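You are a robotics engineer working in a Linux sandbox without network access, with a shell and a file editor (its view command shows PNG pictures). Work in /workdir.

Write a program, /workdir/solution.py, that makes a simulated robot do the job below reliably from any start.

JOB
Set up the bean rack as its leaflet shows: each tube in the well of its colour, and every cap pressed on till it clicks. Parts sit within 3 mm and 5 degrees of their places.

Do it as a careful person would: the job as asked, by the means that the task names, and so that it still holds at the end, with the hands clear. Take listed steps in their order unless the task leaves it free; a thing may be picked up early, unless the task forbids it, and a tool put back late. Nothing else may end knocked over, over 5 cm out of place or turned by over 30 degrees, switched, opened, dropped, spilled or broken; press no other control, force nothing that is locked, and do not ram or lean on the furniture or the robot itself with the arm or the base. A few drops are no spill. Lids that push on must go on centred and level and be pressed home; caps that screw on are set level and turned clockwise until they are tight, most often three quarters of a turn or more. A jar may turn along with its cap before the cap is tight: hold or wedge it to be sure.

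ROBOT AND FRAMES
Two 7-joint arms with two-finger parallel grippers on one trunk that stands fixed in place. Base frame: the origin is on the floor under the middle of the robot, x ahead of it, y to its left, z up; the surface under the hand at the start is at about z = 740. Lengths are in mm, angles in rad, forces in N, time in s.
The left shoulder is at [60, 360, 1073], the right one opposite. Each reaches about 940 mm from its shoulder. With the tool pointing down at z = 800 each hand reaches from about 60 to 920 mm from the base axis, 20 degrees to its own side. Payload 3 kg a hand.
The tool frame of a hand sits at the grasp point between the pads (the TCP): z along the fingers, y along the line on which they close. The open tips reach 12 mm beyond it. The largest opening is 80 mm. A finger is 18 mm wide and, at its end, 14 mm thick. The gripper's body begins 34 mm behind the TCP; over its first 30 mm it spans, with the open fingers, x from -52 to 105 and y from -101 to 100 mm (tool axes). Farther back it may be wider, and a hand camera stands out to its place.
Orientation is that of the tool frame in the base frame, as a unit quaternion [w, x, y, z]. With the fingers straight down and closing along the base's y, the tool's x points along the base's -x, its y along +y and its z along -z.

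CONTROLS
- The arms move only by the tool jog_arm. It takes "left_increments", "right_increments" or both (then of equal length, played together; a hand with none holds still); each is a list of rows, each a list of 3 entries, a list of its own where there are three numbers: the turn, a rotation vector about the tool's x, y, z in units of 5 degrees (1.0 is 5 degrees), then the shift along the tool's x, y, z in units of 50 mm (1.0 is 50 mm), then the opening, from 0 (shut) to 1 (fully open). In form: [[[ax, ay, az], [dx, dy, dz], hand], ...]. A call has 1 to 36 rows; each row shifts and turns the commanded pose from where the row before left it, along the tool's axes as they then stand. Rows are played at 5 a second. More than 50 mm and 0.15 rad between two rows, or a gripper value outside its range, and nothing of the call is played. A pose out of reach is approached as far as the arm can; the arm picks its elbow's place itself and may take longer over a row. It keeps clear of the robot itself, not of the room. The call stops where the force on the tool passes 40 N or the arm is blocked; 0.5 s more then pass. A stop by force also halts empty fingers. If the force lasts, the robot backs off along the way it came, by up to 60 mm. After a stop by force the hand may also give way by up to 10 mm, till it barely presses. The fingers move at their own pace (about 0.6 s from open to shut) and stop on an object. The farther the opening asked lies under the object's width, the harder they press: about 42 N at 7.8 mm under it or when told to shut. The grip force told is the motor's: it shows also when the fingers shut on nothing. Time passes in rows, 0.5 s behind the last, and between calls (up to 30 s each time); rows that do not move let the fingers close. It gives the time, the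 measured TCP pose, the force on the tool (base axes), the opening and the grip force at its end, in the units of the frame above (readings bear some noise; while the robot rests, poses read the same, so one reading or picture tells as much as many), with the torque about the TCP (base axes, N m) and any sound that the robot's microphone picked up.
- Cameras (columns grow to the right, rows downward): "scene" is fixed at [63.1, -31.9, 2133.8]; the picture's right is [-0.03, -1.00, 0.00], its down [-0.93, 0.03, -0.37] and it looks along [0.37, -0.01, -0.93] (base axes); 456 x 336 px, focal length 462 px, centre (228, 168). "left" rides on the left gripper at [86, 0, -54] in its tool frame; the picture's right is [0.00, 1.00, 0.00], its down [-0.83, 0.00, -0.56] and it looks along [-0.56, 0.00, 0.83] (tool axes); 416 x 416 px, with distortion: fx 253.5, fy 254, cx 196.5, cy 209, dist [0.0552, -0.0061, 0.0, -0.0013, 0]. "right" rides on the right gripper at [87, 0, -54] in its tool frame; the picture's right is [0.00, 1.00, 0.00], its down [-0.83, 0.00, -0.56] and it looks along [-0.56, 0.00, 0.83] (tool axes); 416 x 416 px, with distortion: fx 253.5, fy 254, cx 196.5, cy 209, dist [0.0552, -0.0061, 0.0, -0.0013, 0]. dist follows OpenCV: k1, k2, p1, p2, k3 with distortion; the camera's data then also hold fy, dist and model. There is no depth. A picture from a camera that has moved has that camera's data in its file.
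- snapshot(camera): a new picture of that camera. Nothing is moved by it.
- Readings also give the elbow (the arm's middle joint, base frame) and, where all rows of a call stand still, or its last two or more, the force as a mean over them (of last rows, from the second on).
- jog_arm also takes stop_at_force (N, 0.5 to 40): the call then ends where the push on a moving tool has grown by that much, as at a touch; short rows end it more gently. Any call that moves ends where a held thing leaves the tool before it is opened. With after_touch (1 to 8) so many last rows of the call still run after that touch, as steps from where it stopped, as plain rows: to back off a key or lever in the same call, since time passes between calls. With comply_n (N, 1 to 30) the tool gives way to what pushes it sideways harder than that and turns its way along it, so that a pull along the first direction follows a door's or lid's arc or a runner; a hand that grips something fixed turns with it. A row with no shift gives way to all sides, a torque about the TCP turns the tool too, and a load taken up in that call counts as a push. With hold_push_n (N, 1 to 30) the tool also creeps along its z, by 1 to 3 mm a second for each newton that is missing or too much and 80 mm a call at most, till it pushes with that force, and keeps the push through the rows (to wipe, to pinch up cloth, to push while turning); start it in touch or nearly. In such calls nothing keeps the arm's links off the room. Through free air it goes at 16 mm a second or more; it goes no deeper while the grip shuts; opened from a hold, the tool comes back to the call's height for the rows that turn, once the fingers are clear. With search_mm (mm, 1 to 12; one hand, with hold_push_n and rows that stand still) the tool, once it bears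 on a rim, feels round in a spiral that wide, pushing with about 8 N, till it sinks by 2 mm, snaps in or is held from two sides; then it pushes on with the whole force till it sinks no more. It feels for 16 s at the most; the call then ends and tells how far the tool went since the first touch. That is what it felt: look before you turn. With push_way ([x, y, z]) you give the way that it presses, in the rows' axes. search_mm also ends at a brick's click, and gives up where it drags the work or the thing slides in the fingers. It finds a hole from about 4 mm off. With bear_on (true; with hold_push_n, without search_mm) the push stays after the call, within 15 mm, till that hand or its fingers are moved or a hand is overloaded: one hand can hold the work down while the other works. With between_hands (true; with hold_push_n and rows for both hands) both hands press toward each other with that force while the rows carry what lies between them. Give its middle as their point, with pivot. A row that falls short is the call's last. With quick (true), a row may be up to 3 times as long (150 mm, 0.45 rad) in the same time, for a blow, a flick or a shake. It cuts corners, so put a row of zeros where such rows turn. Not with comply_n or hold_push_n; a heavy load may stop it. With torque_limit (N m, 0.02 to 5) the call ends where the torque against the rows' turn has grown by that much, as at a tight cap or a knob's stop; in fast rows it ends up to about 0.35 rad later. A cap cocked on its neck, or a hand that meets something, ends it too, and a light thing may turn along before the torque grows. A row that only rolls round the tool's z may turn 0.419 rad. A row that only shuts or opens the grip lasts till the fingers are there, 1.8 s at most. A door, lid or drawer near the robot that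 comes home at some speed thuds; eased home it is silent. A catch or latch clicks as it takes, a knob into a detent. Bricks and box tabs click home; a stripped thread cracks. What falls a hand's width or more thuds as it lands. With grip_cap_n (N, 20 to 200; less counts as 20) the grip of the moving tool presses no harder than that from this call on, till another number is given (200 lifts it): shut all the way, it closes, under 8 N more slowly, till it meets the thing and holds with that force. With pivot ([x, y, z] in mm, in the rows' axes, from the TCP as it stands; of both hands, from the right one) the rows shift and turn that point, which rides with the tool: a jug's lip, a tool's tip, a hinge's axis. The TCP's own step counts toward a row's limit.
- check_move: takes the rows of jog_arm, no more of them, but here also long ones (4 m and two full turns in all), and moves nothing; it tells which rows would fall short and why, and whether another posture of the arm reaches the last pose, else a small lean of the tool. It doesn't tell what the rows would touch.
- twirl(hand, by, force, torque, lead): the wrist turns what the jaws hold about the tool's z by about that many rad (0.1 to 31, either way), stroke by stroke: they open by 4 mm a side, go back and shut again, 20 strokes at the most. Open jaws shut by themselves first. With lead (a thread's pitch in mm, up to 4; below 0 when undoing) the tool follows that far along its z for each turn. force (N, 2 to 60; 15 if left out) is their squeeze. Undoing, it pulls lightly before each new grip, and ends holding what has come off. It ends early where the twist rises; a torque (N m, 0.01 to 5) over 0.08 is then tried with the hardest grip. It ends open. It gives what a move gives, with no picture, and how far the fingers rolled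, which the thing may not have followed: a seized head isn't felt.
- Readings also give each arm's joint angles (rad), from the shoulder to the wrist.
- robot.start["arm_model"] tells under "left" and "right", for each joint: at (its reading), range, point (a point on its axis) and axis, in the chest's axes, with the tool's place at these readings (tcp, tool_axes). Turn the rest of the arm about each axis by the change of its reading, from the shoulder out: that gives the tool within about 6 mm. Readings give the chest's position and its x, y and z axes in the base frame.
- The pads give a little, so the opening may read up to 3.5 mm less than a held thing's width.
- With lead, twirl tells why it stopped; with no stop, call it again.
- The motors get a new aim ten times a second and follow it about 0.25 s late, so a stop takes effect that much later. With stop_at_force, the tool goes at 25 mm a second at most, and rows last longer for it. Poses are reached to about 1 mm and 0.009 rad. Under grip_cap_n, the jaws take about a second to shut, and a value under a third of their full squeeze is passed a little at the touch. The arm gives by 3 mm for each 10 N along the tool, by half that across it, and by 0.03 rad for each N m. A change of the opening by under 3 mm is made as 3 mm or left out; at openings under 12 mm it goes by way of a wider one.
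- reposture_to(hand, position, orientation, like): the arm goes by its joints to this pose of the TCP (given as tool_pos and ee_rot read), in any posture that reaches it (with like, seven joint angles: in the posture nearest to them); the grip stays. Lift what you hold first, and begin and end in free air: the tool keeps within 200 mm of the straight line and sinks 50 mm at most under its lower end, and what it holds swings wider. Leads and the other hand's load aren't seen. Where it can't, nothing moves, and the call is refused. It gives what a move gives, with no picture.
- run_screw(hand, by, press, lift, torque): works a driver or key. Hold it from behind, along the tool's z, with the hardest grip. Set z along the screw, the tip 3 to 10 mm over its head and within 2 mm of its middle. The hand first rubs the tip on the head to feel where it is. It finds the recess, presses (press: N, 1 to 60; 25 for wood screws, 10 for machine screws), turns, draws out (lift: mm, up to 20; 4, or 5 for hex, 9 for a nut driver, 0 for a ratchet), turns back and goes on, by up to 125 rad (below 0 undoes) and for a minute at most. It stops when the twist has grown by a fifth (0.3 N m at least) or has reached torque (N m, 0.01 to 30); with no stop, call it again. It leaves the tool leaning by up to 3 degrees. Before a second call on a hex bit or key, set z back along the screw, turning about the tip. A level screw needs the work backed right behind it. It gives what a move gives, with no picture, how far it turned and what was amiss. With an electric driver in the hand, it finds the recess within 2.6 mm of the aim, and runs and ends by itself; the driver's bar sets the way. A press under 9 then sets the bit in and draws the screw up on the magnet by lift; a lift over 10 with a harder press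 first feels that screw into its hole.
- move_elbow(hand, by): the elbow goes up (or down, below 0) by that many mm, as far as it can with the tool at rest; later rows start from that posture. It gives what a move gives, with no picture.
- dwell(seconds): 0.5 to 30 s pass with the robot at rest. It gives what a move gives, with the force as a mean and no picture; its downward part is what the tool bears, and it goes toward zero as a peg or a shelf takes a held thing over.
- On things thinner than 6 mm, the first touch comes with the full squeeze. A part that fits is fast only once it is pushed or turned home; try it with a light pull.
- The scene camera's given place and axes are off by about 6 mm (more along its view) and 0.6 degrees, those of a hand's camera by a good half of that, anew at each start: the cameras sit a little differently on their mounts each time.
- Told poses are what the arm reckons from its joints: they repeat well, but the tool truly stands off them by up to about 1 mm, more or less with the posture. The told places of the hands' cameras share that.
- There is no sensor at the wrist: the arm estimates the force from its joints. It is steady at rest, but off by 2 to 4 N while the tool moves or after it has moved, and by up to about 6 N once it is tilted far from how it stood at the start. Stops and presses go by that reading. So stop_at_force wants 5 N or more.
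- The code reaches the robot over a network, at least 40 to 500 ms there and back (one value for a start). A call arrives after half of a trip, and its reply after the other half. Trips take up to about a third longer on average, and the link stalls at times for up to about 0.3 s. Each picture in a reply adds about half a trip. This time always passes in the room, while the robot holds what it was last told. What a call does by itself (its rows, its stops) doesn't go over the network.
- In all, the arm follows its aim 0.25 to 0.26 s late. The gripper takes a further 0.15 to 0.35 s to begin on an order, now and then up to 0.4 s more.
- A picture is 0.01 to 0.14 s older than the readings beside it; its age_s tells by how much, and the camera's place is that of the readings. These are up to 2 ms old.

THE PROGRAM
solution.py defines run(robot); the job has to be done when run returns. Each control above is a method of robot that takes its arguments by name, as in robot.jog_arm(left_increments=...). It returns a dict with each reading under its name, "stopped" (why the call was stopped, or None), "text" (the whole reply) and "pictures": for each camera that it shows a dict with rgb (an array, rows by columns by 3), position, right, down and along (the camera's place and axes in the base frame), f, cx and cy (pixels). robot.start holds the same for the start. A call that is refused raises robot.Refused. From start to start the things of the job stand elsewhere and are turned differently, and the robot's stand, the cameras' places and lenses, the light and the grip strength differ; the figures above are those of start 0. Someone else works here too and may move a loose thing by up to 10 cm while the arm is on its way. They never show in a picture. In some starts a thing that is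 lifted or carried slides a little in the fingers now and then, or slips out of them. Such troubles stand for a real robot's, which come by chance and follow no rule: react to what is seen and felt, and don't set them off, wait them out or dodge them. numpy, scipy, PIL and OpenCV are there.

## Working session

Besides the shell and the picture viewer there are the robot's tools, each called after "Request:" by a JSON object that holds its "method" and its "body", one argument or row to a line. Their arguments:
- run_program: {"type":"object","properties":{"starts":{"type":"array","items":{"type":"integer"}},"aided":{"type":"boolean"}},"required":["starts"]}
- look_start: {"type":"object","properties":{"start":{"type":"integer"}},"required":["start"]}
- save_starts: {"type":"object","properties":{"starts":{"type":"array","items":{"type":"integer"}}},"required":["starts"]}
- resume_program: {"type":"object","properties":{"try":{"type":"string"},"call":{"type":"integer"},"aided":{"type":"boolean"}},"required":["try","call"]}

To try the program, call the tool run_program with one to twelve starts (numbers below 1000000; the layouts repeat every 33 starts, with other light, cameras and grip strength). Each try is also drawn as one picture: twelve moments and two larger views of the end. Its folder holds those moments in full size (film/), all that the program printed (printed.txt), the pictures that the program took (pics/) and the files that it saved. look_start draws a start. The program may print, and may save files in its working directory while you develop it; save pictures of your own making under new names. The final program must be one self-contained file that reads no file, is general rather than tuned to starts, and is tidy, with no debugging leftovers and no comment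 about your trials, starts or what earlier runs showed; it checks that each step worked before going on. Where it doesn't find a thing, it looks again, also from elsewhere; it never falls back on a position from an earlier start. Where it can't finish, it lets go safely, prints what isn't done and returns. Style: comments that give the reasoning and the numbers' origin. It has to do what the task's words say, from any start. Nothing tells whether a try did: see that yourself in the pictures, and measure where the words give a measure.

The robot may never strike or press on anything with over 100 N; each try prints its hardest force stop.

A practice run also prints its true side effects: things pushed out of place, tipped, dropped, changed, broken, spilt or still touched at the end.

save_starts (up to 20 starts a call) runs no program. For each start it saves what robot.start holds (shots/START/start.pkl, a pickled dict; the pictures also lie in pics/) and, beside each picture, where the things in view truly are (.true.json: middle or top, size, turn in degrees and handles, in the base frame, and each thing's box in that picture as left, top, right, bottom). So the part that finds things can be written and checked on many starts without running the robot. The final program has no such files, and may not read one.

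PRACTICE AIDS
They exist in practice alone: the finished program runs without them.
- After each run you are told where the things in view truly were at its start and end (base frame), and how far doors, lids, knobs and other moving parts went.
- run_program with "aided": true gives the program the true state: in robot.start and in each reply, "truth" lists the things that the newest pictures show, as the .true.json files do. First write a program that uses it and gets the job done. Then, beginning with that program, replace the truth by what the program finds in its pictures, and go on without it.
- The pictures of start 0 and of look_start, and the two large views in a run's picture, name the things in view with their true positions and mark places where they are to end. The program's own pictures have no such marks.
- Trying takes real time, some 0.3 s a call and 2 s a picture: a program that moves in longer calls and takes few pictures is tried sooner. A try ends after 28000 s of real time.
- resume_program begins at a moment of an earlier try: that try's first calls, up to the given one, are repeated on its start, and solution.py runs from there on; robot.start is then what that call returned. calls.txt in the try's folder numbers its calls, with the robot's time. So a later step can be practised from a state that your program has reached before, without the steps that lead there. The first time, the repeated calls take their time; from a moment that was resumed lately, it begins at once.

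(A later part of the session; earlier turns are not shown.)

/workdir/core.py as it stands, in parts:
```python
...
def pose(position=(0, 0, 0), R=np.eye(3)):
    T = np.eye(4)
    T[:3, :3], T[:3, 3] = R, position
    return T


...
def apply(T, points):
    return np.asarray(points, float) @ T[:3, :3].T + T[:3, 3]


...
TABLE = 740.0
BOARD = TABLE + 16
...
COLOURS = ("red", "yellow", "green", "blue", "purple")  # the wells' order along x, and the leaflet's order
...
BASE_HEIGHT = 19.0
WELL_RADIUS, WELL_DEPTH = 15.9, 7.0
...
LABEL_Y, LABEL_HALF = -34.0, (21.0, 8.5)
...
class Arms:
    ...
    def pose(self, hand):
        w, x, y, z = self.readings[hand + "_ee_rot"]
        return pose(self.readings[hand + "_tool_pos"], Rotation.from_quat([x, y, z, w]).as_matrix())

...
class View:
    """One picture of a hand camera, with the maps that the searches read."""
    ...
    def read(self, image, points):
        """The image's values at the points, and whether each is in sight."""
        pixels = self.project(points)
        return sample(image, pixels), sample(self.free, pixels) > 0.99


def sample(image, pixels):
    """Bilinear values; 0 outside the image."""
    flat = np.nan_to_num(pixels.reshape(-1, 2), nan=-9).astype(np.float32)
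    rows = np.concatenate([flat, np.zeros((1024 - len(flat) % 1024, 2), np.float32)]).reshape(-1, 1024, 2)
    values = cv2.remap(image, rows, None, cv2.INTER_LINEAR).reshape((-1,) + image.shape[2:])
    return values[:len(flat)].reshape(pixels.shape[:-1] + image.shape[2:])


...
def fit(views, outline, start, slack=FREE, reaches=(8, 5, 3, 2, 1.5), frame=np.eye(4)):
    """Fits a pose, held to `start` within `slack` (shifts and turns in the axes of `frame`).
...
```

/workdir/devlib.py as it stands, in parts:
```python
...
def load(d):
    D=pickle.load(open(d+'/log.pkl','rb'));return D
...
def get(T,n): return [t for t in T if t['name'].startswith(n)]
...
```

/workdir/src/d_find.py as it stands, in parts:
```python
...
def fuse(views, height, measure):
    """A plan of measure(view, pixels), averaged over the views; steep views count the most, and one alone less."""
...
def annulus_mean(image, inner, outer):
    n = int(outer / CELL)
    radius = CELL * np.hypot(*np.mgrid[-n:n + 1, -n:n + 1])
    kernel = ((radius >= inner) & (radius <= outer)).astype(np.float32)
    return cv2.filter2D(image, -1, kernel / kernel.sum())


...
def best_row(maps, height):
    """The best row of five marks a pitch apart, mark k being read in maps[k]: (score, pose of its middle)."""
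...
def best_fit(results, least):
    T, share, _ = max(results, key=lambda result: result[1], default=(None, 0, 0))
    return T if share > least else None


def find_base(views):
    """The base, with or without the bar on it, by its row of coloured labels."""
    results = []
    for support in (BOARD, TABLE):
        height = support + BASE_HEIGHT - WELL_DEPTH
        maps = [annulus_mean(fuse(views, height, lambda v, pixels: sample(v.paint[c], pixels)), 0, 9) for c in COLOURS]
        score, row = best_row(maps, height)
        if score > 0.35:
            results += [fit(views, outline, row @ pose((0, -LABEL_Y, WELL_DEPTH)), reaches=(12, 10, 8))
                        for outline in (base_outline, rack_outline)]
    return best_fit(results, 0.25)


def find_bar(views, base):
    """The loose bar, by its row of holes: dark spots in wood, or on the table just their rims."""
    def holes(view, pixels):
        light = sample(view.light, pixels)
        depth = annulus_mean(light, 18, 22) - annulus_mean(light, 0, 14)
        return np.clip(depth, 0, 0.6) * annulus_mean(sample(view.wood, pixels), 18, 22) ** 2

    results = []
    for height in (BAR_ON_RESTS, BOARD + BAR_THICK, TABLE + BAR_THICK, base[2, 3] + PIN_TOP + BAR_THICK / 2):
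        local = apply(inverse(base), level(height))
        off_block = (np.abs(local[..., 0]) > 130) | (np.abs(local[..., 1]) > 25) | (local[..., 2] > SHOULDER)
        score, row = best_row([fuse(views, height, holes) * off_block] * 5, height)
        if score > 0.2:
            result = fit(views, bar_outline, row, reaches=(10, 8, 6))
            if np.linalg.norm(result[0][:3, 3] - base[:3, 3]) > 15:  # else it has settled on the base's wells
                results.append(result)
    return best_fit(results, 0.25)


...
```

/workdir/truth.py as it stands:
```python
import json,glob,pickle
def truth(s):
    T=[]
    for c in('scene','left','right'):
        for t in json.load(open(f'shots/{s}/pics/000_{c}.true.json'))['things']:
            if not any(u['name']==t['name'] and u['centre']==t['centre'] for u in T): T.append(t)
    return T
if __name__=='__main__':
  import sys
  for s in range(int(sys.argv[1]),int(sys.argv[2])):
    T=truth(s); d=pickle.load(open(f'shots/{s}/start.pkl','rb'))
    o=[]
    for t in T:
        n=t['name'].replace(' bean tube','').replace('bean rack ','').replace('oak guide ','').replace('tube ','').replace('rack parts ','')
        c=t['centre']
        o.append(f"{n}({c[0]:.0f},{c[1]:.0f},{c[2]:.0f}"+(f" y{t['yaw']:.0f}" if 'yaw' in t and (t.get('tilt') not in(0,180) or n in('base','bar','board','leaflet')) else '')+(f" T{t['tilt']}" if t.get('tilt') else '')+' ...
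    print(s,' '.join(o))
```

```bash
cd /workdir && cat > mk_surv.py <<'E'
# keep one survey per distinct rack state, for offline tests
from devlib import *
out=[]
for d in sys.argv[2:]:
    L=load(d)['log'];k=0;seen=set()
    while k<len(L):
        n=k
        while n<len(L) and L[n]['tag'] in('tour','<listcomp>'): n+=1
        if n-k>=16 and k>0:
            T={}
            for l in L[k:k+16]:
                for t in l['truth'] or []: T[(t['name'],tuple(np.round(np.array(t['centre'])/4)))]=t
            key=tuple(sorted((a,tuple(np.round(np.array(b)/5))) for a,b in T if 'tube' in a))
            if key not in seen: seen.add(key);out.append(dict(name=d[-7:]+f':{k}',log=L[k:k+16],truth=list(T.values())))
        k=max(n,k+1)
pickle.dump(out,open(sys.argv[1],'wb'));print(len(out))
E
python3 mk_surv.py data/rack_surv.pkl runs/016_start{0,1,4}
python3 - <<'E'
s=open('/workdir/src/d_find.py').read()
a=s.index('def find_base');b=s.index('def find_bar')
s=s[:a]+'''def find_base(views, outline):
    """The base, by its row of coloured labels. The bands of tubes in it make a row too, which lies to one side."""
    rows, results = [], []
    for support in (BOARD, TABLE):
        height = support + BASE_HEIGHT - WELL_DEPTH
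        maps = [annulus_mean(fuse(views, height, lambda v, pixels: sample(v.paint[c], pixels)), 0, 9) for c in COLOURS]
        rows.append(best_row(maps, height))
    for aside, (score, row) in itertools.product((0, 14, -14, 28, -28, 42, -42, 56, -56, 70, -70), rows):
        if score > 0.3 and (aside == 0 or best_fit(results, 0.6) is None):
            start = row @ pose((0, aside - LABEL_Y, WELL_DEPTH))
            results.append(fit(views, outline, start, (20, 20, 6, 0.07, 0.07, 0.1), (12, 10, 8, 5, 3)))
    DBG.append([round(r[1],2) for r in results])
    return best_fit(results, 0.3)


'''+s[b:]+'DBG=[]\n'
open('/workdir/src/d_find.py','w').write(s)
E
cat > t8.py <<'E'
from devlib import *
from multiprocessing import Pool
S=pickle.load(open('data/rack_surv.pkl','rb'))
def mk(L):
    V=[]
    for l in L:
        p=dict(l['picture']);p['rgb']=cv2.imdecode(p['rgb'],1);V.append(View(p,l['hand'],l['tool'],l['gap'],l['mounts']))
    return V
def one(k):
    s=S[k];V=mk(s['log']);t0=time.time();b=find_base(V[:14],rack_outline);tb=get(s['truth'],'bean rack base')[0]
    o=f"{s['name']} tubes{sum('bean tube' in t['name'] and 797<t['centre'][2]<802 for t in s['truth'])} caps{sum('cap' in t['name'] and t['centre'][2]>830 for t in s['truth'])} "
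    return o+('None' if b is None else str(apply(b,[0,-6,13.5])-tb['centre']))+f' {time.time()-t0:.1f}s {list(map(float,DBG[-1]))}'
if __name__=='__main__':
    cv2.setNumThreads(1)
    for r in Pool(2).map(one,range(len(S))): print(r)
E
OMP_NUM_THREADS=1 python3 t8.py
```

```text
7
_start0:32 tubes3 caps0 [-78.6 -25.1  -4.7] 5.8s [0.23, 0.23, 0.23, 0.29, 0.22, 0.2, 0.23, 0.26, 0.11, 0.13, 0.23, 0.23, 0.33, 0.13, 0.25, 0.21, 0.32, 0.34, 0.2, 0.15, 0.36, 0.36]
_start1:31 tubes3 caps0 [-0.3  0.6  1. ] 2.2s [0.64, 0.63]
_start1:58 tubes5 caps0 [0.3 0.4 1.3] 7.0s [0.57, 0.57, 0.15, 0.16, 0.37, 0.26, 0.13, 0.12, 0.18, 0.17, 0.12, 0.11, 0.17, 0.22, 0.12, 0.11, 0.14, 0.16, 0.14, 0.15, 0.11, 0.16]
_start1:333 tubes5 caps0 [0.9 0.2 1.6] 6.7s [0.56, 0.56, 0.16, 0.34, 0.3, 0.28, 0.13, 0.11, 0.21, 0.19, 0.13, 0.11, 0.18, 0.22, 0.11, 0.11, 0.17, 0.14, 0.11, 0.11, 0.12, 0.16]
_start1:656 tubes5 caps3 [1.2 0.7 1.1] 6.6s [0.2, 0.52, 0.26, 0.15, 0.33, 0.2, 0.1, 0.16, 0.16, 0.17, 0.11, 0.12, 0.17, 0.16, 0.09, 0.17, 0.14, 0.16, 0.1, 0.09, 0.15, 0.21]
_start4:37 tubes3 caps0 [-0.3  0.4  0.4] 2.0s [0.19, 0.62]
_start4:76 tubes4 caps0 [-0.2  0.4  0.5] 5.2s [0.2, 0.58, 0.21, 0.21, 0.18, 0.19, 0.14, 0.23, 0.14, 0.14, 0.24, 0.23, 0.22, 0.2, 0.11, 0.09, 0.17, 0.15, 0.12, 0.17, 0.22, 0.23]
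```

```bash
cd /workdir && ls && wc -l src/* && cat build.sh && cat src/a_head.py src/a_parts.py
```

```text
build.sh
cam0.py
core.py
data
dev_common.py
dev_e1.py
dev_e2.py
dev_e3.py
dev_e4.py
dev_e5.py
dev_e6.py
dev_e7.py
dev_job.py
dev_survey.py
devlib.py
geo.pkl
geo_fit.py
lib0.py
mk_surv.py
mont.py
pics
runs
shots
sim.py
solution.py
src
start0
t.py
t2.py
t3.py
t4.py
t5.py
t6.py
t7.py
t8.py
truth.py
v
  118 src/a_head.py
   55 src/a_parts.py
  112 src/b_arms.py
  279 src/c_vision.py
  275 src/d_find.py
  185 src/e_room.py
  219 src/f_plan.py
  469 src/g_job.py
 1712 total
#!/bin/bash
# usage: build.sh [dev files...]
cd /workdir; cat src/*.py "$@" > solution.py; python3 -c "import ast;ast.parse(open('solution.py').read())"
"""Sets up the bean rack in the leaflet's order: base, guide bar, tubes, caps.

Lengths are in mm, forces in N, angles in rad. Poses are 4 x 4 matrices in the robot's base frame.
"""
import itertools
from collections import namedtuple
from functools import lru_cache

import cv2
import numpy as np
from scipy.ndimage import gaussian_filter1d, maximum_filter
from scipy.spatial.transform import Rotation

HANDS = ("left", "right")
SIDE = {"left": 1, "right": -1}
OTHER = {"left": "right", "right": "left"}
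X, Y, Z = np.eye(3)
DOWN = np.diag([-1.0, 1.0, -1.0])  # fingers down, camera on the robot's side
DEG = np.pi / 180


class Trouble(Exception):
    """A step did not work out."""


# ---------------------------------------------------------------- geometry

def unit(v):
    return v / (np.linalg.norm(v, axis=-1, keepdims=True) + 1e-12)


def turn(rotvec):
    return cv2.Rodrigues(np.asarray(rotvec, float))[0]


def rotvec(R):
    return Rotation.from_matrix(R).as_rotvec()


def pose(position=(0, 0, 0), R=np.eye(3)):
    T = np.eye(4)
    T[:3, :3], T[:3, 3] = R, position
    return T


def nudge(step):
    """The pose of a six-vector: a shift, then a rotation vector."""
    return pose(step[:3], turn(step[3:]))


def inverse(T):
    return pose(-T[:3, :3].T @ T[:3, 3], T[:3, :3].T)


def apply(T, points):
    return np.asarray(points, float) @ T[:3, :3].T + T[:3, 3]


def shifted(T, by):
    return pose(T[:3, 3] + by, T[:3, :3])


def distance(A, B):
    return np.linalg.norm(A[:3, 3] - B[:3, 3])


def angle_between(A, B):
    return np.linalg.norm(rotvec(A[:3, :3].T @ B[:3, :3]))


def swing(a, b):
    """The rotation vector of the shortest turn from direction a to direction b."""
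    axis = np.cross(a, b)
    return unit(axis) * np.arctan2(np.linalg.norm(axis), a @ b)


def axes(z, x):
    """A rotation with this z axis and its x axis as near to x as can be."""
    z = unit(np.asarray(z, float))
    x = unit(x - z * (z @ x))
    return np.column_stack([x, np.cross(z, x), z])


def heading(yaw):
    return np.array([np.cos(yaw), np.sin(yaw), 0.0])


def tool_pose(position, yaw=0.0, tilt=0.0):
    """Fingers down, turned about the vertical, then tilted about their closing line (above 0: camera up)."""
    return pose(position, turn(Z * yaw) @ DOWN @ turn(Y * tilt))


def lean_and_yaw(T):
    lean = swing(-Z, T[:3, 2])
    x = turn(-lean) @ T[:3, 0]
    return lean, np.arctan2(-x[1], -x[0])


def lean_of(tool):
    return np.arccos(np.clip(-tool[2, 2], -1, 1))


def wrapped(angle):
    return (angle + np.pi) % (2 * np.pi) - np.pi


def segment(A, B, step, long_way=False):
    """Poses from A (left out) to B, a row apart. The wrist may roll the long way round."""
    (lean_a, yaw_a), (lean_b, yaw_b) = lean_and_yaw(A), lean_and_yaw(B)
    roll = wrapped(yaw_b - yaw_a)
    if long_way:
        roll -= np.sign(roll) * 2 * np.pi
    way = B[:3, 3] - A[:3, 3]
    angle = abs(roll) + np.linalg.norm(lean_b - lean_a)
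    count = int(np.ceil(max(1, np.linalg.norm(way) / step, angle / 0.14)))  # a row may turn 0.15 rad
    return [pose(A[:3, 3] + way * t, turn(lean_a + (lean_b - lean_a) * t) @ turn(Z * (yaw_a + roll * t)) @ DOWN)
            for t in np.arange(1, count + 1) / count]


# ---------------------------------------------------------------- the things of the job
# All sizes were measured in calibrated hand-camera pictures.

TABLE = 740.0
BOARD = TABLE + 16
BOARD_HALF = (290.0, 130.0)  # the board's origin is in the middle of its upper face; its y points away from the robot
LEAFLET_HALF_WIDTH, LEAFLET_LENGTH, LEAFLET_LEAN = 210.0, 297.0, 27 * DEG  # origin in the middle of its foot
COLOURS = ("red", "yellow", "green", "blue", "purple")  # the wells' order along x, and the leaflet's order
PITCH = 50.0

# Base: origin on the wooden block, over the middle well; the labels lie towards -y.
BASE_HEIGHT = 19.0
WELL_RADIUS, WELL_DEPTH = 15.9, 7.0
BLOCK_HALF = (121.0, 23.0)
LABEL_Y, LABEL_HALF = -34.0, (21.0, 8.5)
POST_X, SHOULDER, PIN_TOP = 132.0, 32.0, 46.0

# Bar: origin in the middle of its upper face. It starts on two rests of 9 mm that are part of the board.
BAR_HALF, BAR_THICK = (143.0, 23.0), 10.0
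HOLE_RADIUS, PIN_HOLE_RADIUS = 15.7, 4.6
BAR_ON_RESTS = BOARD + 9 + BAR_THICK
BAR_SEAT = pose(Z * (SHOULDER + BAR_THICK))

# Tube: origin in its middle, z towards the foil. The beans end 9 mm above the band and 22 mm below it.
TUBE_RADIUS, TUBE_HALF, FOIL_RADIUS = 15.0, 47.5, 14.4
BAND = (-22.5, 30.5)
BAND_MIDDLE = sum(BAND) / 2
REVERSED = pose(R=turn(np.pi * X))
TUBE_REVERSED = pose(2 * BAND_MIDDLE * Z) @ REVERSED  # the same band with the foil at its other end

# Cap: origin in its middle, z towards the closed end.
CAP_RADIUS, CAP_BORE, CAP_HALF = 18.0, 15.6, 9.0
CAP_SEAT = pose(Z * (TUBE_HALF + 4 - CAP_HALF))  # once it has clicked, its top lies 4 mm over the foil

# Bands and labels as (hue in degrees, its tolerance, least saturation). Wood has hue 30 and stays under 0.6.
PAINT = {"red": (2, 14, 0.48), "yellow": (46, 13, 0.68), "green": (118, 38, 0.3),
         "blue": (222, 20, 0.44), "purple": (282, 28, 0.3)}


def well_x(colour):
    return PITCH * (COLOURS.index(colour) - 2)


def hand_boxes(gap):
    """The hand in its tool frame, as (low corner, high corner): tips and shanks of the fingers, then the rest."""
    fingers = [((-9, 0, -7), (9, 15, 12)), ((-10, 6, -17), (10, 22, -7)), ((-11, 10, -36), (11, 28, -17))]
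    boxes = [np.sort((np.array(box) + Y * gap / 2) * (1, side, 1), axis=0) for box in fingers for side in (-1, 1)]
    return boxes + [np.array(box, float) for box in (
        ((-28, -102, -105), (28, 102, -34)),    # body
        ((-53, -16, -72), (-28, 16, -35)),      # box on its back
        ((28, -7, -100), (76, 7, -68)),         # camera stalk
        ((72, -16, -90), (106, 16, -42)),       # camera
        ((-60, -60, -170), (60, 60, -105)))]    # flange
```

```bash
cd /workdir && cat src/b_arms.py
```

```text
# ---------------------------------------------------------------- arms

class Chain:
    """The joints of one arm, to foresee whether it can follow a path."""

    def __init__(self, model, chest):
        self.at, self.range = np.array(model["at"]), np.array(model["range"])
        self.point = apply(chest, model["point"])
        self.axis = unit(np.array(model["axis"]) @ chest[:3, :3].T)
        self.tool = chest @ pose(model["tcp"], np.array(model["tool_axes"]).T)

    def forward(self, q):
        """The tool's pose, and each joint's point and axis."""
        R, p, points, directions = np.eye(3), np.zeros(3), [], []
        for point, axis, angle in zip(self.point, self.axis, q - self.at):
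            points.append(R @ point + p)
            directions.append(R @ axis)
            R = R @ turn(axis * angle)
            p = points[-1] - R @ point
        return pose(p, R) @ self.tool, np.array(points), np.array(directions)

    def follow(self, q, path):
        """Joint angles along the path by least joint motion, or None where a joint or the reach runs out."""
        track = []
        for goal in path:
            for _ in range(8):
                T, points, directions = self.forward(q)
                error = np.r_[(goal[:3, 3] - T[:3, 3]) / 300,
                              cv2.Rodrigues(goal[:3, :3] @ T[:3, :3].T)[0].ravel()]
                if np.linalg.norm(error) < 0.004:
                    break
                J = np.vstack([np.cross(directions, T[:3, 3] - points).T / 300, directions.T])
                q = q + J.T @ np.linalg.solve(J @ J.T + 2e-3 * np.eye(6), error)
                q = np.clip(q, self.range[:, 0] + 0.1, self.range[:, 1] - 0.1)
                q[3] = max(q[3], 0.65)  # a straighter elbow is singular and feels forces badly
            else:
                return None
            track.append(q)
        return track


class Arms:
    """Moves the arms and keeps their newest readings."""

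    def __init__(self, robot):
        self.robot, self.readings = robot, dict(robot.start)
        chest = pose(robot.start["chest position"], np.array(robot.start["chest axes"]).T)
        self.chain = {h: Chain(robot.start["arm_model"][h], chest) for h in HANDS}
        self.aim = {h: self.pose(h) for h in HANDS}
        self.opening = {h: min(self.gap(h), 80.0) for h in HANDS}
        self.clicked = False

    def pose(self, hand):
        w, x, y, z = self.readings[hand + "_ee_rot"]
        return pose(self.readings[hand + "_tool_pos"], Rotation.from_quat([x, y, z, w]).as_matrix())

    def joints(self, hand):
        return np.array(self.readings[hand + "_joint angles"])

    def gap(self, hand):
        return self.readings[hand + "_finger_gap"]

    def force(self, hand):
        return np.array(self.readings[hand + "_force"])

    def rows(self, hand, path):
        rows, last = [], self.aim[hand]
        for T in path:
            step = inverse(last) @ T
            rows.append([(rotvec(step[:3, :3]) / (5 * DEG)).tolist(), (step[:3, 3] / 50).tolist(),
                         self.opening[hand] / 80])
            last = T
        return rows

    def note(self, reply):
        self.readings.update(reply)
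        self.clicked |= any(sound in str(reply.get("heard")) for sound in ("snap", "click"))
        return reply

    def play(self, hand, path, **options):
        """Plays the path. Returns why it ended early, or None."""
        for first in range(0, len(path), 36):
            part = path[first:first + 36]
            stop = self.note(self.robot.jog_arm(**{hand + "_increments": self.rows(hand, part)}, **options))["stopped"]
            # Rows add to the commanded pose, which is known unless the arm was stopped or gave way.
            T = self.pose(hand)
            if not stop and (distance(part[-1], T) > 12 or angle_between(part[-1], T) > 5 * DEG):
                stop = "it fell short"
            self.aim[hand] = T if stop or "hold_push_n" in options else part[-1]
            if stop:
                return stop
        return None

    def travel(self, hand, path):
        stop = self.play(hand, path)
        if stop:
            raise Trouble(f"the {hand} arm was stopped on its way: {stop}")

    def line(self, hand, goal, step=40, **options):
        return self.play(hand, segment(self.aim[hand], goal, step), **options)

    def grip(self, hand, opening, **options):
        self.opening[hand] = opening
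        return self.play(hand, [self.aim[hand]], **options)


    def reposture(self, hand, goal, joints):
        x, y, z, w = Rotation.from_matrix(goal[:3, :3]).as_quat()
        self.note(self.robot.reposture_to(hand=hand, position=goal[:3, 3].tolist(), orientation=[w, x, y, z],
                                          like=joints.tolist()))
        self.aim[hand] = self.pose(hand)
```

```bash
cd /workdir && cat src/c_vision.py
```

```text
# ---------------------------------------------------------------- pictures

def ramp(value, low, high):
    return np.clip((value - low) / (high - low), 0, 1)


def corners(box):
    return np.array(list(itertools.product(*np.transpose(box))), float)


class View:
    """One picture of a hand camera, with the maps that the searches read."""

    def __init__(self, picture, hand, tool, gap, mounts):
        self.hand, self.tool, self.mounts = hand, tool, mounts
        self.told = pose(picture["position"], axes(picture["along"], np.array(picture["right"])))
        self.focal = np.array([picture["f"], picture.get("fy", picture["f"])])
        self.centre = np.array([picture["cx"], picture["cy"]])
        self.dist = np.array(picture.get("dist", np.zeros(5)), float)
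        self.rgb = picture["rgb"].astype(np.float32)
        smooth = cv2.GaussianBlur(self.rgb, (0, 0), 0.8)
        hue, saturation, _ = cv2.split(cv2.cvtColor((smooth + 3) / 258, cv2.COLOR_RGB2HSV))
        self.light = np.log(smooth.mean(2) + 8)
        self.red, self.blue = np.log(smooth[..., 0] + 8), np.log(smooth[..., 2] + 8)
        self.paint = {name: ramp(np.abs((hue - middle + 180) % 360 - 180), spread + 3, spread - 3)
                      * ramp(saturation, least - 0.07, least + 0.03)
                      for name, (middle, spread, least) in PAINT.items()}
        self.wood = ramp(np.abs(hue - 32), 22, 16) * ramp(saturation, 0.2, 0.3) * ramp(saturation, 0.75, 0.68)
        self.free = np.zeros(self.light.shape, np.float32)
        self.free[2:-2, 2:-2] = 1
        for box in hand_boxes(gap)[:6]:
            # 2 mm of margin, but none on the pads' side, where a held thing shows
            self.hide(apply(tool, corners(box + [[-2, 0, -1], [2, 0, 0]])))

    @property
    def camera(self):
        return self.told @ self.mounts[self.hand]

    def hide(self, points):
        """Takes the picture of a convex body out of use."""
        pixels = self.project(points, limit=3)
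        pixels = pixels[np.isfinite(pixels).all(1)]
        if len(pixels):
            cv2.fillConvexPoly(self.free, cv2.convexHull(np.round(pixels).astype(np.int32)), 0)

    def project(self, points, limit=1.4):
        """Pixels of the points; not a number behind the camera and far outside the picture."""
        local = apply(inverse(self.camera), points)
        xy = local[..., :2] / np.where(local[..., 2:] > 10, local[..., 2:], np.nan)
        x, y = xy[..., 0], xy[..., 1]
        k1, k2, p1, p2, k3 = self.dist
        r2 = x * x + y * y
        r2 = np.where(r2 < limit ** 2, np.minimum(r2, 2), np.nan)
        scale = 1 + r2 * (k1 + r2 * (k2 + r2 * k3))
        bent = np.stack([x * scale + 2 * p1 * x * y + p2 * (r2 + 2 * x * x),
                         y * scale + 2 * p2 * x * y + p1 * (r2 + 2 * y * y)], -1)
        return bent * self.focal + self.centre

    def on_level(self, pixel, height):
        """Where the pixel's ray meets a level plane."""
        K = np.array([[self.focal[0], 0, self.centre[0]], [0, self.focal[1], self.centre[1]], [0, 0, 1]])
        ray = self.camera[:3, :3] @ np.r_[cv2.undistortPoints(np.float64([[pixel]]), K, self.dist).ravel(), 1]
        return self.camera[:3, 3] + ray * (height - self.camera[2, 3]) / min(ray[2], -1e-3)

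    def scale(self, point):
        """Pixels per mm at the point."""
        return self.focal[0] / np.linalg.norm(point - self.camera[:3, 3], axis=-1)

    def read(self, image, points):
        """The image's values at the points, and whether each is in sight."""
        pixels = self.project(points)
        return sample(image, pixels), sample(self.free, pixels) > 0.99


def sample(image, pixels):
    """Bilinear values; 0 outside the image."""
    flat = np.nan_to_num(pixels.reshape(-1, 2), nan=-9).astype(np.float32)
    rows = np.concatenate([flat, np.zeros((1024 - len(flat) % 1024, 2), np.float32)]).reshape(-1, 1024, 2)
    values = cv2.remap(image, rows, None, cv2.INTER_LINEAR).reshape((-1,) + image.shape[2:])
    return values[:len(flat)].reshape(pixels.shape[:-1] + image.shape[2:])


# ---------------------------------------------------------------- outlines, and fitting them to edges
# An outline gives, for a camera at `eye` in the thing's frame, pieces (points, tangents, outward ways, kind).
# The kind says what the edge looks like going outward: "fall" gets darker, a colour's name leaves that colour,
# "any" is any change.

def ring(radius, z=0.0, count=24, x=0.0):
    way = np.array([heading(a) for a in (np.arange(count) + 0.5) * 2 * np.pi / count])
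    return way * radius + (x, 0, z), np.cross(Z, way), way


def hole(x, radius, count=20):
    points, tangents, way = ring(radius, 0, count, x)
    return points, tangents, -way, "fall"


def rectangle(middle, half, counts):
    points, tangents, ways = [], [], []
    for (along, across), count, sign in itertools.product(((0, 1), (1, 0)), [counts], (-1, 1)):
        for t in np.linspace(-0.85, 0.85, count[along]):
            tangents.append(np.eye(3)[along])
            ways.append(np.eye(3)[across] * sign)
            points.append(middle + tangents[-1] * t * half[along] + ways[-1] * half[across])
    return np.array(points), np.array(tangents), np.array(ways)


def part(piece, keep, kind):
    return piece[0][keep], piece[1][keep], piece[2][keep], kind


def faces(piece, eye):
    """Whether the side wall at each point is turned to the eye."""
    return ((eye - piece[0]) * piece[2]).sum(1) > 0


def flanks(eye, radius, heights, kind):
    """The two straight sides of a cylinder round z."""
    spread = np.arccos(min(1, radius / max(np.hypot(eye[0], eye[1]), 1e-6)))
    ways = np.repeat([heading(np.arctan2(eye[1], eye[0]) + s * spread) for s in (-1, 1)], len(heights), axis=0)
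    piece = ways * radius + np.outer(np.tile(heights, 2), Z), np.tile(Z, (len(ways), 1)), ways
    return part(piece, np.full(len(ways), spread > 0.5), kind)


def plank_outline(half, holes, counts=(18, 4), kind="fall"):
    """Where a plank's side is in sight, its upper edge hardly shows, so that edge is left out."""
    edge = rectangle(np.zeros(3), half, counts)
    return lambda eye: holes + [part(edge, ~faces(edge, eye), kind)]


board_outline = plank_outline(BOARD_HALF, [], (30, 16), "any")
bar_outline = plank_outline(BAR_HALF, [hole(well_x(c), HOLE_RADIUS) for c in COLOURS]
                            + [hole(s * POST_X, PIN_HOLE_RADIUS, 8) for s in (-1, 1)])
block_outline = plank_outline(BLOCK_HALF, [hole(well_x(c), WELL_RADIUS) for c in COLOURS])
LABELS = [rectangle(np.array([well_x(c), LABEL_Y, -WELL_DEPTH]), LABEL_HALF, (5, 3)) + (c,) for c in COLOURS]


def base_outline(eye):
    # From behind, the block hides the labels' inner edges.
    return block_outline(eye) + [part(p, (p[2][:, 1] < 0.5) | (eye[1] < 0.2 * eye[2]), p[3]) for p in LABELS]


def rack_outline(eye):
    """The base with the bar on it: the bar, and the labels where it does not hide them."""
    labels = [part(p, np.full(len(p[0]), eye[1] < 0.1 * eye[2]), p[3]) for p in LABELS]
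    return labels + [(p[0] + BAR_SEAT[:3, 3],) + p[1:] for p in bar_outline(eye - BAR_SEAT[:3, 3])]


def tube_outline(colour, foil=False, in_rack=False):
    def outline(eye):
        lowest = 4 if in_rack else BAND[0]  # the bar's upper face lies 2 mm over a seated tube's middle
        pieces = [flanks(eye, TUBE_RADIUS, np.linspace(lowest + 4, BAND[1] - 4, 10), colour)]
        for z, way in zip(BAND, (-Z, Z)):
            points, tangents, radial = ring(TUBE_RADIUS, z, 32)
            square_on = (unit(eye - points) * radial).sum(1) > 0.15
            pieces.append(part((points, tangents, np.tile(way, (32, 1))), square_on & (z >= lowest), colour))
        if foil and eye[2] > TUBE_HALF + 15:
            pieces.append(ring(FOIL_RADIUS, TUBE_HALF, 32) + ("any",))
        return pieces
    return outline


def cap_outline(eye):
    """The rim turned to the eye, the far rim where the wall is in sight, and the flanks."""
    up = np.sign(eye[2])
    near, far = ring(CAP_RADIUS, up * CAP_HALF, 36), ring(CAP_RADIUS, -up * CAP_HALF, 36)
    return [part(near, ~faces(near, eye), "white"), part(near, faces(near, eye), "any"),
            part(far, faces(far, eye), "white"), flanks(eye, CAP_RADIUS, (-5, 0, 5), "white")]


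def edge_strength(view, pixels, kind):
    """How much of an edge of this kind lies at each place of the search lines (0.5 px apart)."""
    slope = gaussian_filter1d(sample(view.rgb, pixels), 1.6, axis=1, order=1, mode="nearest") * 2
    if kind == "fall":
        return -slope.mean(2)
    if kind == "white":  # against wood, blue falls the most; against the grey board, red does
        return np.maximum(-slope[..., 2], np.maximum(-slope[..., 0], slope[..., 0] - slope[..., 2]))
    strength = np.sqrt((slope ** 2).mean(2))
    if kind in PAINT:
        paint = np.pad(sample(view.paint[kind], pixels), ((0, 0), (6, 6)), "edge")
        strength *= np.clip(paint[:, :-12] - paint[:, 12:], 0, 1)
    return strength


def find_edges(view, outline, T, reach):
    """Looks across the outline, `reach` mm to either side.

    Returns for each point in sight: how it moves across its edge with a nudge of T (px), how far its edge lies
    (px) and whether one was found.
    """
    span = np.ceil(np.clip(reach * view.scale(T[:3, 3]), 1.5, 20))
    steps = np.arange(-span - 1, span + 1.1, 0.5)
    slopes, misses, found = [np.zeros((0, 6))], [np.zeros(0)], [np.zeros(0, bool)]
    for points, tangents, ways, kind in outline(inverse(T)[:3] @ view.camera[:, 3]):
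        pixels, along, outward, *moved = view.project(apply(T, points + 0.1 * np.array(
            [0 * points, tangents, ways] + [0 * points + axis for axis in (X, Y, Z)])))
        normal = unit((along - pixels) @ [[0, 1], [-1, 0]])
        normal *= np.sign(((outward - pixels) * normal).sum(1))[:, None]
        lines = pixels[:, None] + steps[:, None] * normal[:, None]
        clear = sample(view.free, lines) > 0.99
        seen = clear[:, np.abs(steps) <= 2].all(1)
        if not seen.any():
            continue
        strength = edge_strength(view, lines[seen], kind)
        inner = strength[:, 1:-1]
        peaks = (inner > strength[:, :-2]) & (inner >= strength[:, 2:]) & clear[seen][:, 1:-1]
        best = (inner * peaks / (1 + (steps[1:-1] / span) ** 2)).argmax(1)
        row = np.arange(len(best))
        before, top, after = (strength[row, best + k] for k in range(3))
        misses.append(steps[best + 1] + 0.25 * (before - after) / np.minimum(before - 2 * top + after, -1e-6))
        found.append(peaks[row, best] & (top > 2.5))
        shift = ((np.array(moved) - pixels) * normal).sum(2).T[seen] / 0.1
        slopes.append(np.hstack([shift, np.cross(points[seen], shift)]))
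    return np.vstack(slopes), np.concatenate(misses), np.concatenate(found)


EDGE_NOISE = 0.5                                   # px; neighbouring points err alike
ARM_NOISE = np.diag([0.4] * 3 + [0.08 * DEG] * 3) ** 2  # how far one picture's told pose is off against another's
FREE = np.array([30, 30, 30, 0.3, 0.3, 0.3])


def equations(edges, step, tolerance):
    """One picture's normal equations for a nudge, with stray edges weighted down."""
    slopes, misses, found = edges
    weights = found / (1 + ((misses - slopes @ step) / tolerance) ** 2) ** 2 / EDGE_NOISE ** 2
    H, g = slopes.T @ (slopes * weights[:, None]), slopes.T @ (weights * misses)
    fade = np.linalg.inv(np.eye(6) + H @ ARM_NOISE)
    return fade @ H, fade @ g


def fit(views, outline, start, slack=FREE, reaches=(8, 5, 3, 2, 1.5), frame=np.eye(4)):
    """Fits a pose, held to `start` within `slack` (shifts and turns in the axes of `frame`).

    Returns it, the share of its outline that lies on edges, and how many points of it were in sight.
    """
    scaled = np.kron(np.eye(2), frame[:3, :3].T @ start[:3, :3]) / np.asarray(slack, float)[:, None]
    T, prior = start, scaled.T @ scaled
    for reach in reaches:
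        edges = [find_edges(view, outline, T, reach) for view in views]
        drift = inverse(start) @ T
        pull = -prior @ np.r_[drift[:3, 3], rotvec(drift[:3, :3])]
        step = np.zeros(6)
        for share in (1, 0.6, 0.4, 0.3):
            parts = [equations(e, step, max(0.9, share * reach * v.scale(T[:3, 3]))) for e, v in zip(edges, views)]
            step = np.linalg.solve(prior + sum(H for H, _ in parts), pull + sum(g for _, g in parts))
        T = T @ nudge(step)
    hits = np.concatenate([found & (np.abs(misses - slopes @ step) < max(1.2, 0.5 * reach * view.scale(T[:3, 3])))
                           for view, (slopes, misses, found) in zip(views, edges)])
    return T, hits.sum() / max(len(hits), 1), len(hits)


def calibrate(views, things, mounts):
    """Finds how the cameras really sit on the hands, from things (outline, pose, slack) seen from many sides."""
    poses = [T for _, T, _ in things]
    slack = np.concatenate([[3] * 3 + [0.4 * DEG] * 3] * 2 + [s for _, _, s in things])
    total = np.zeros(len(slack))
    for reach in (8, 5, 3, 2, 2):
        A, b = np.diag(1 / slack ** 2), -total / slack ** 2
        for view, (k, (outline, _, _)) in itertools.product(views, enumerate(things)):
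            edges = find_edges(view, outline, poses[k], reach)
            if edges[2].sum() < 40:
                continue
            # Moving the camera looks like moving the thing the other way.
            relative = inverse(poses[k]) @ view.camera
            R, p = relative[:3, :3], relative[:3, 3]
            link = np.zeros((6, len(slack)))
            first = 6 * HANDS.index(view.hand)
            link[:, first:first + 6] = -np.block([[R, np.cross(p, R.T).T], [0 * R, R]])
            link[:, 12 + 6 * k:18 + 6 * k] = np.eye(6)
            H, g = equations(edges, np.zeros(6), max(1.2, 0.5 * reach * view.scale(poses[k][:3, 3])))
            A, b = A + link.T @ H @ link, b + link.T @ g
        step = np.linalg.solve(A, b)
        total += step
        for hand, change in zip(HANDS, step[:12].reshape(2, 6)):
            mounts[hand] = mounts[hand] @ nudge(change)
        poses = [T @ nudge(change) for T, change in zip(poses, step[12:].reshape(-1, 6))]
    return poses
```

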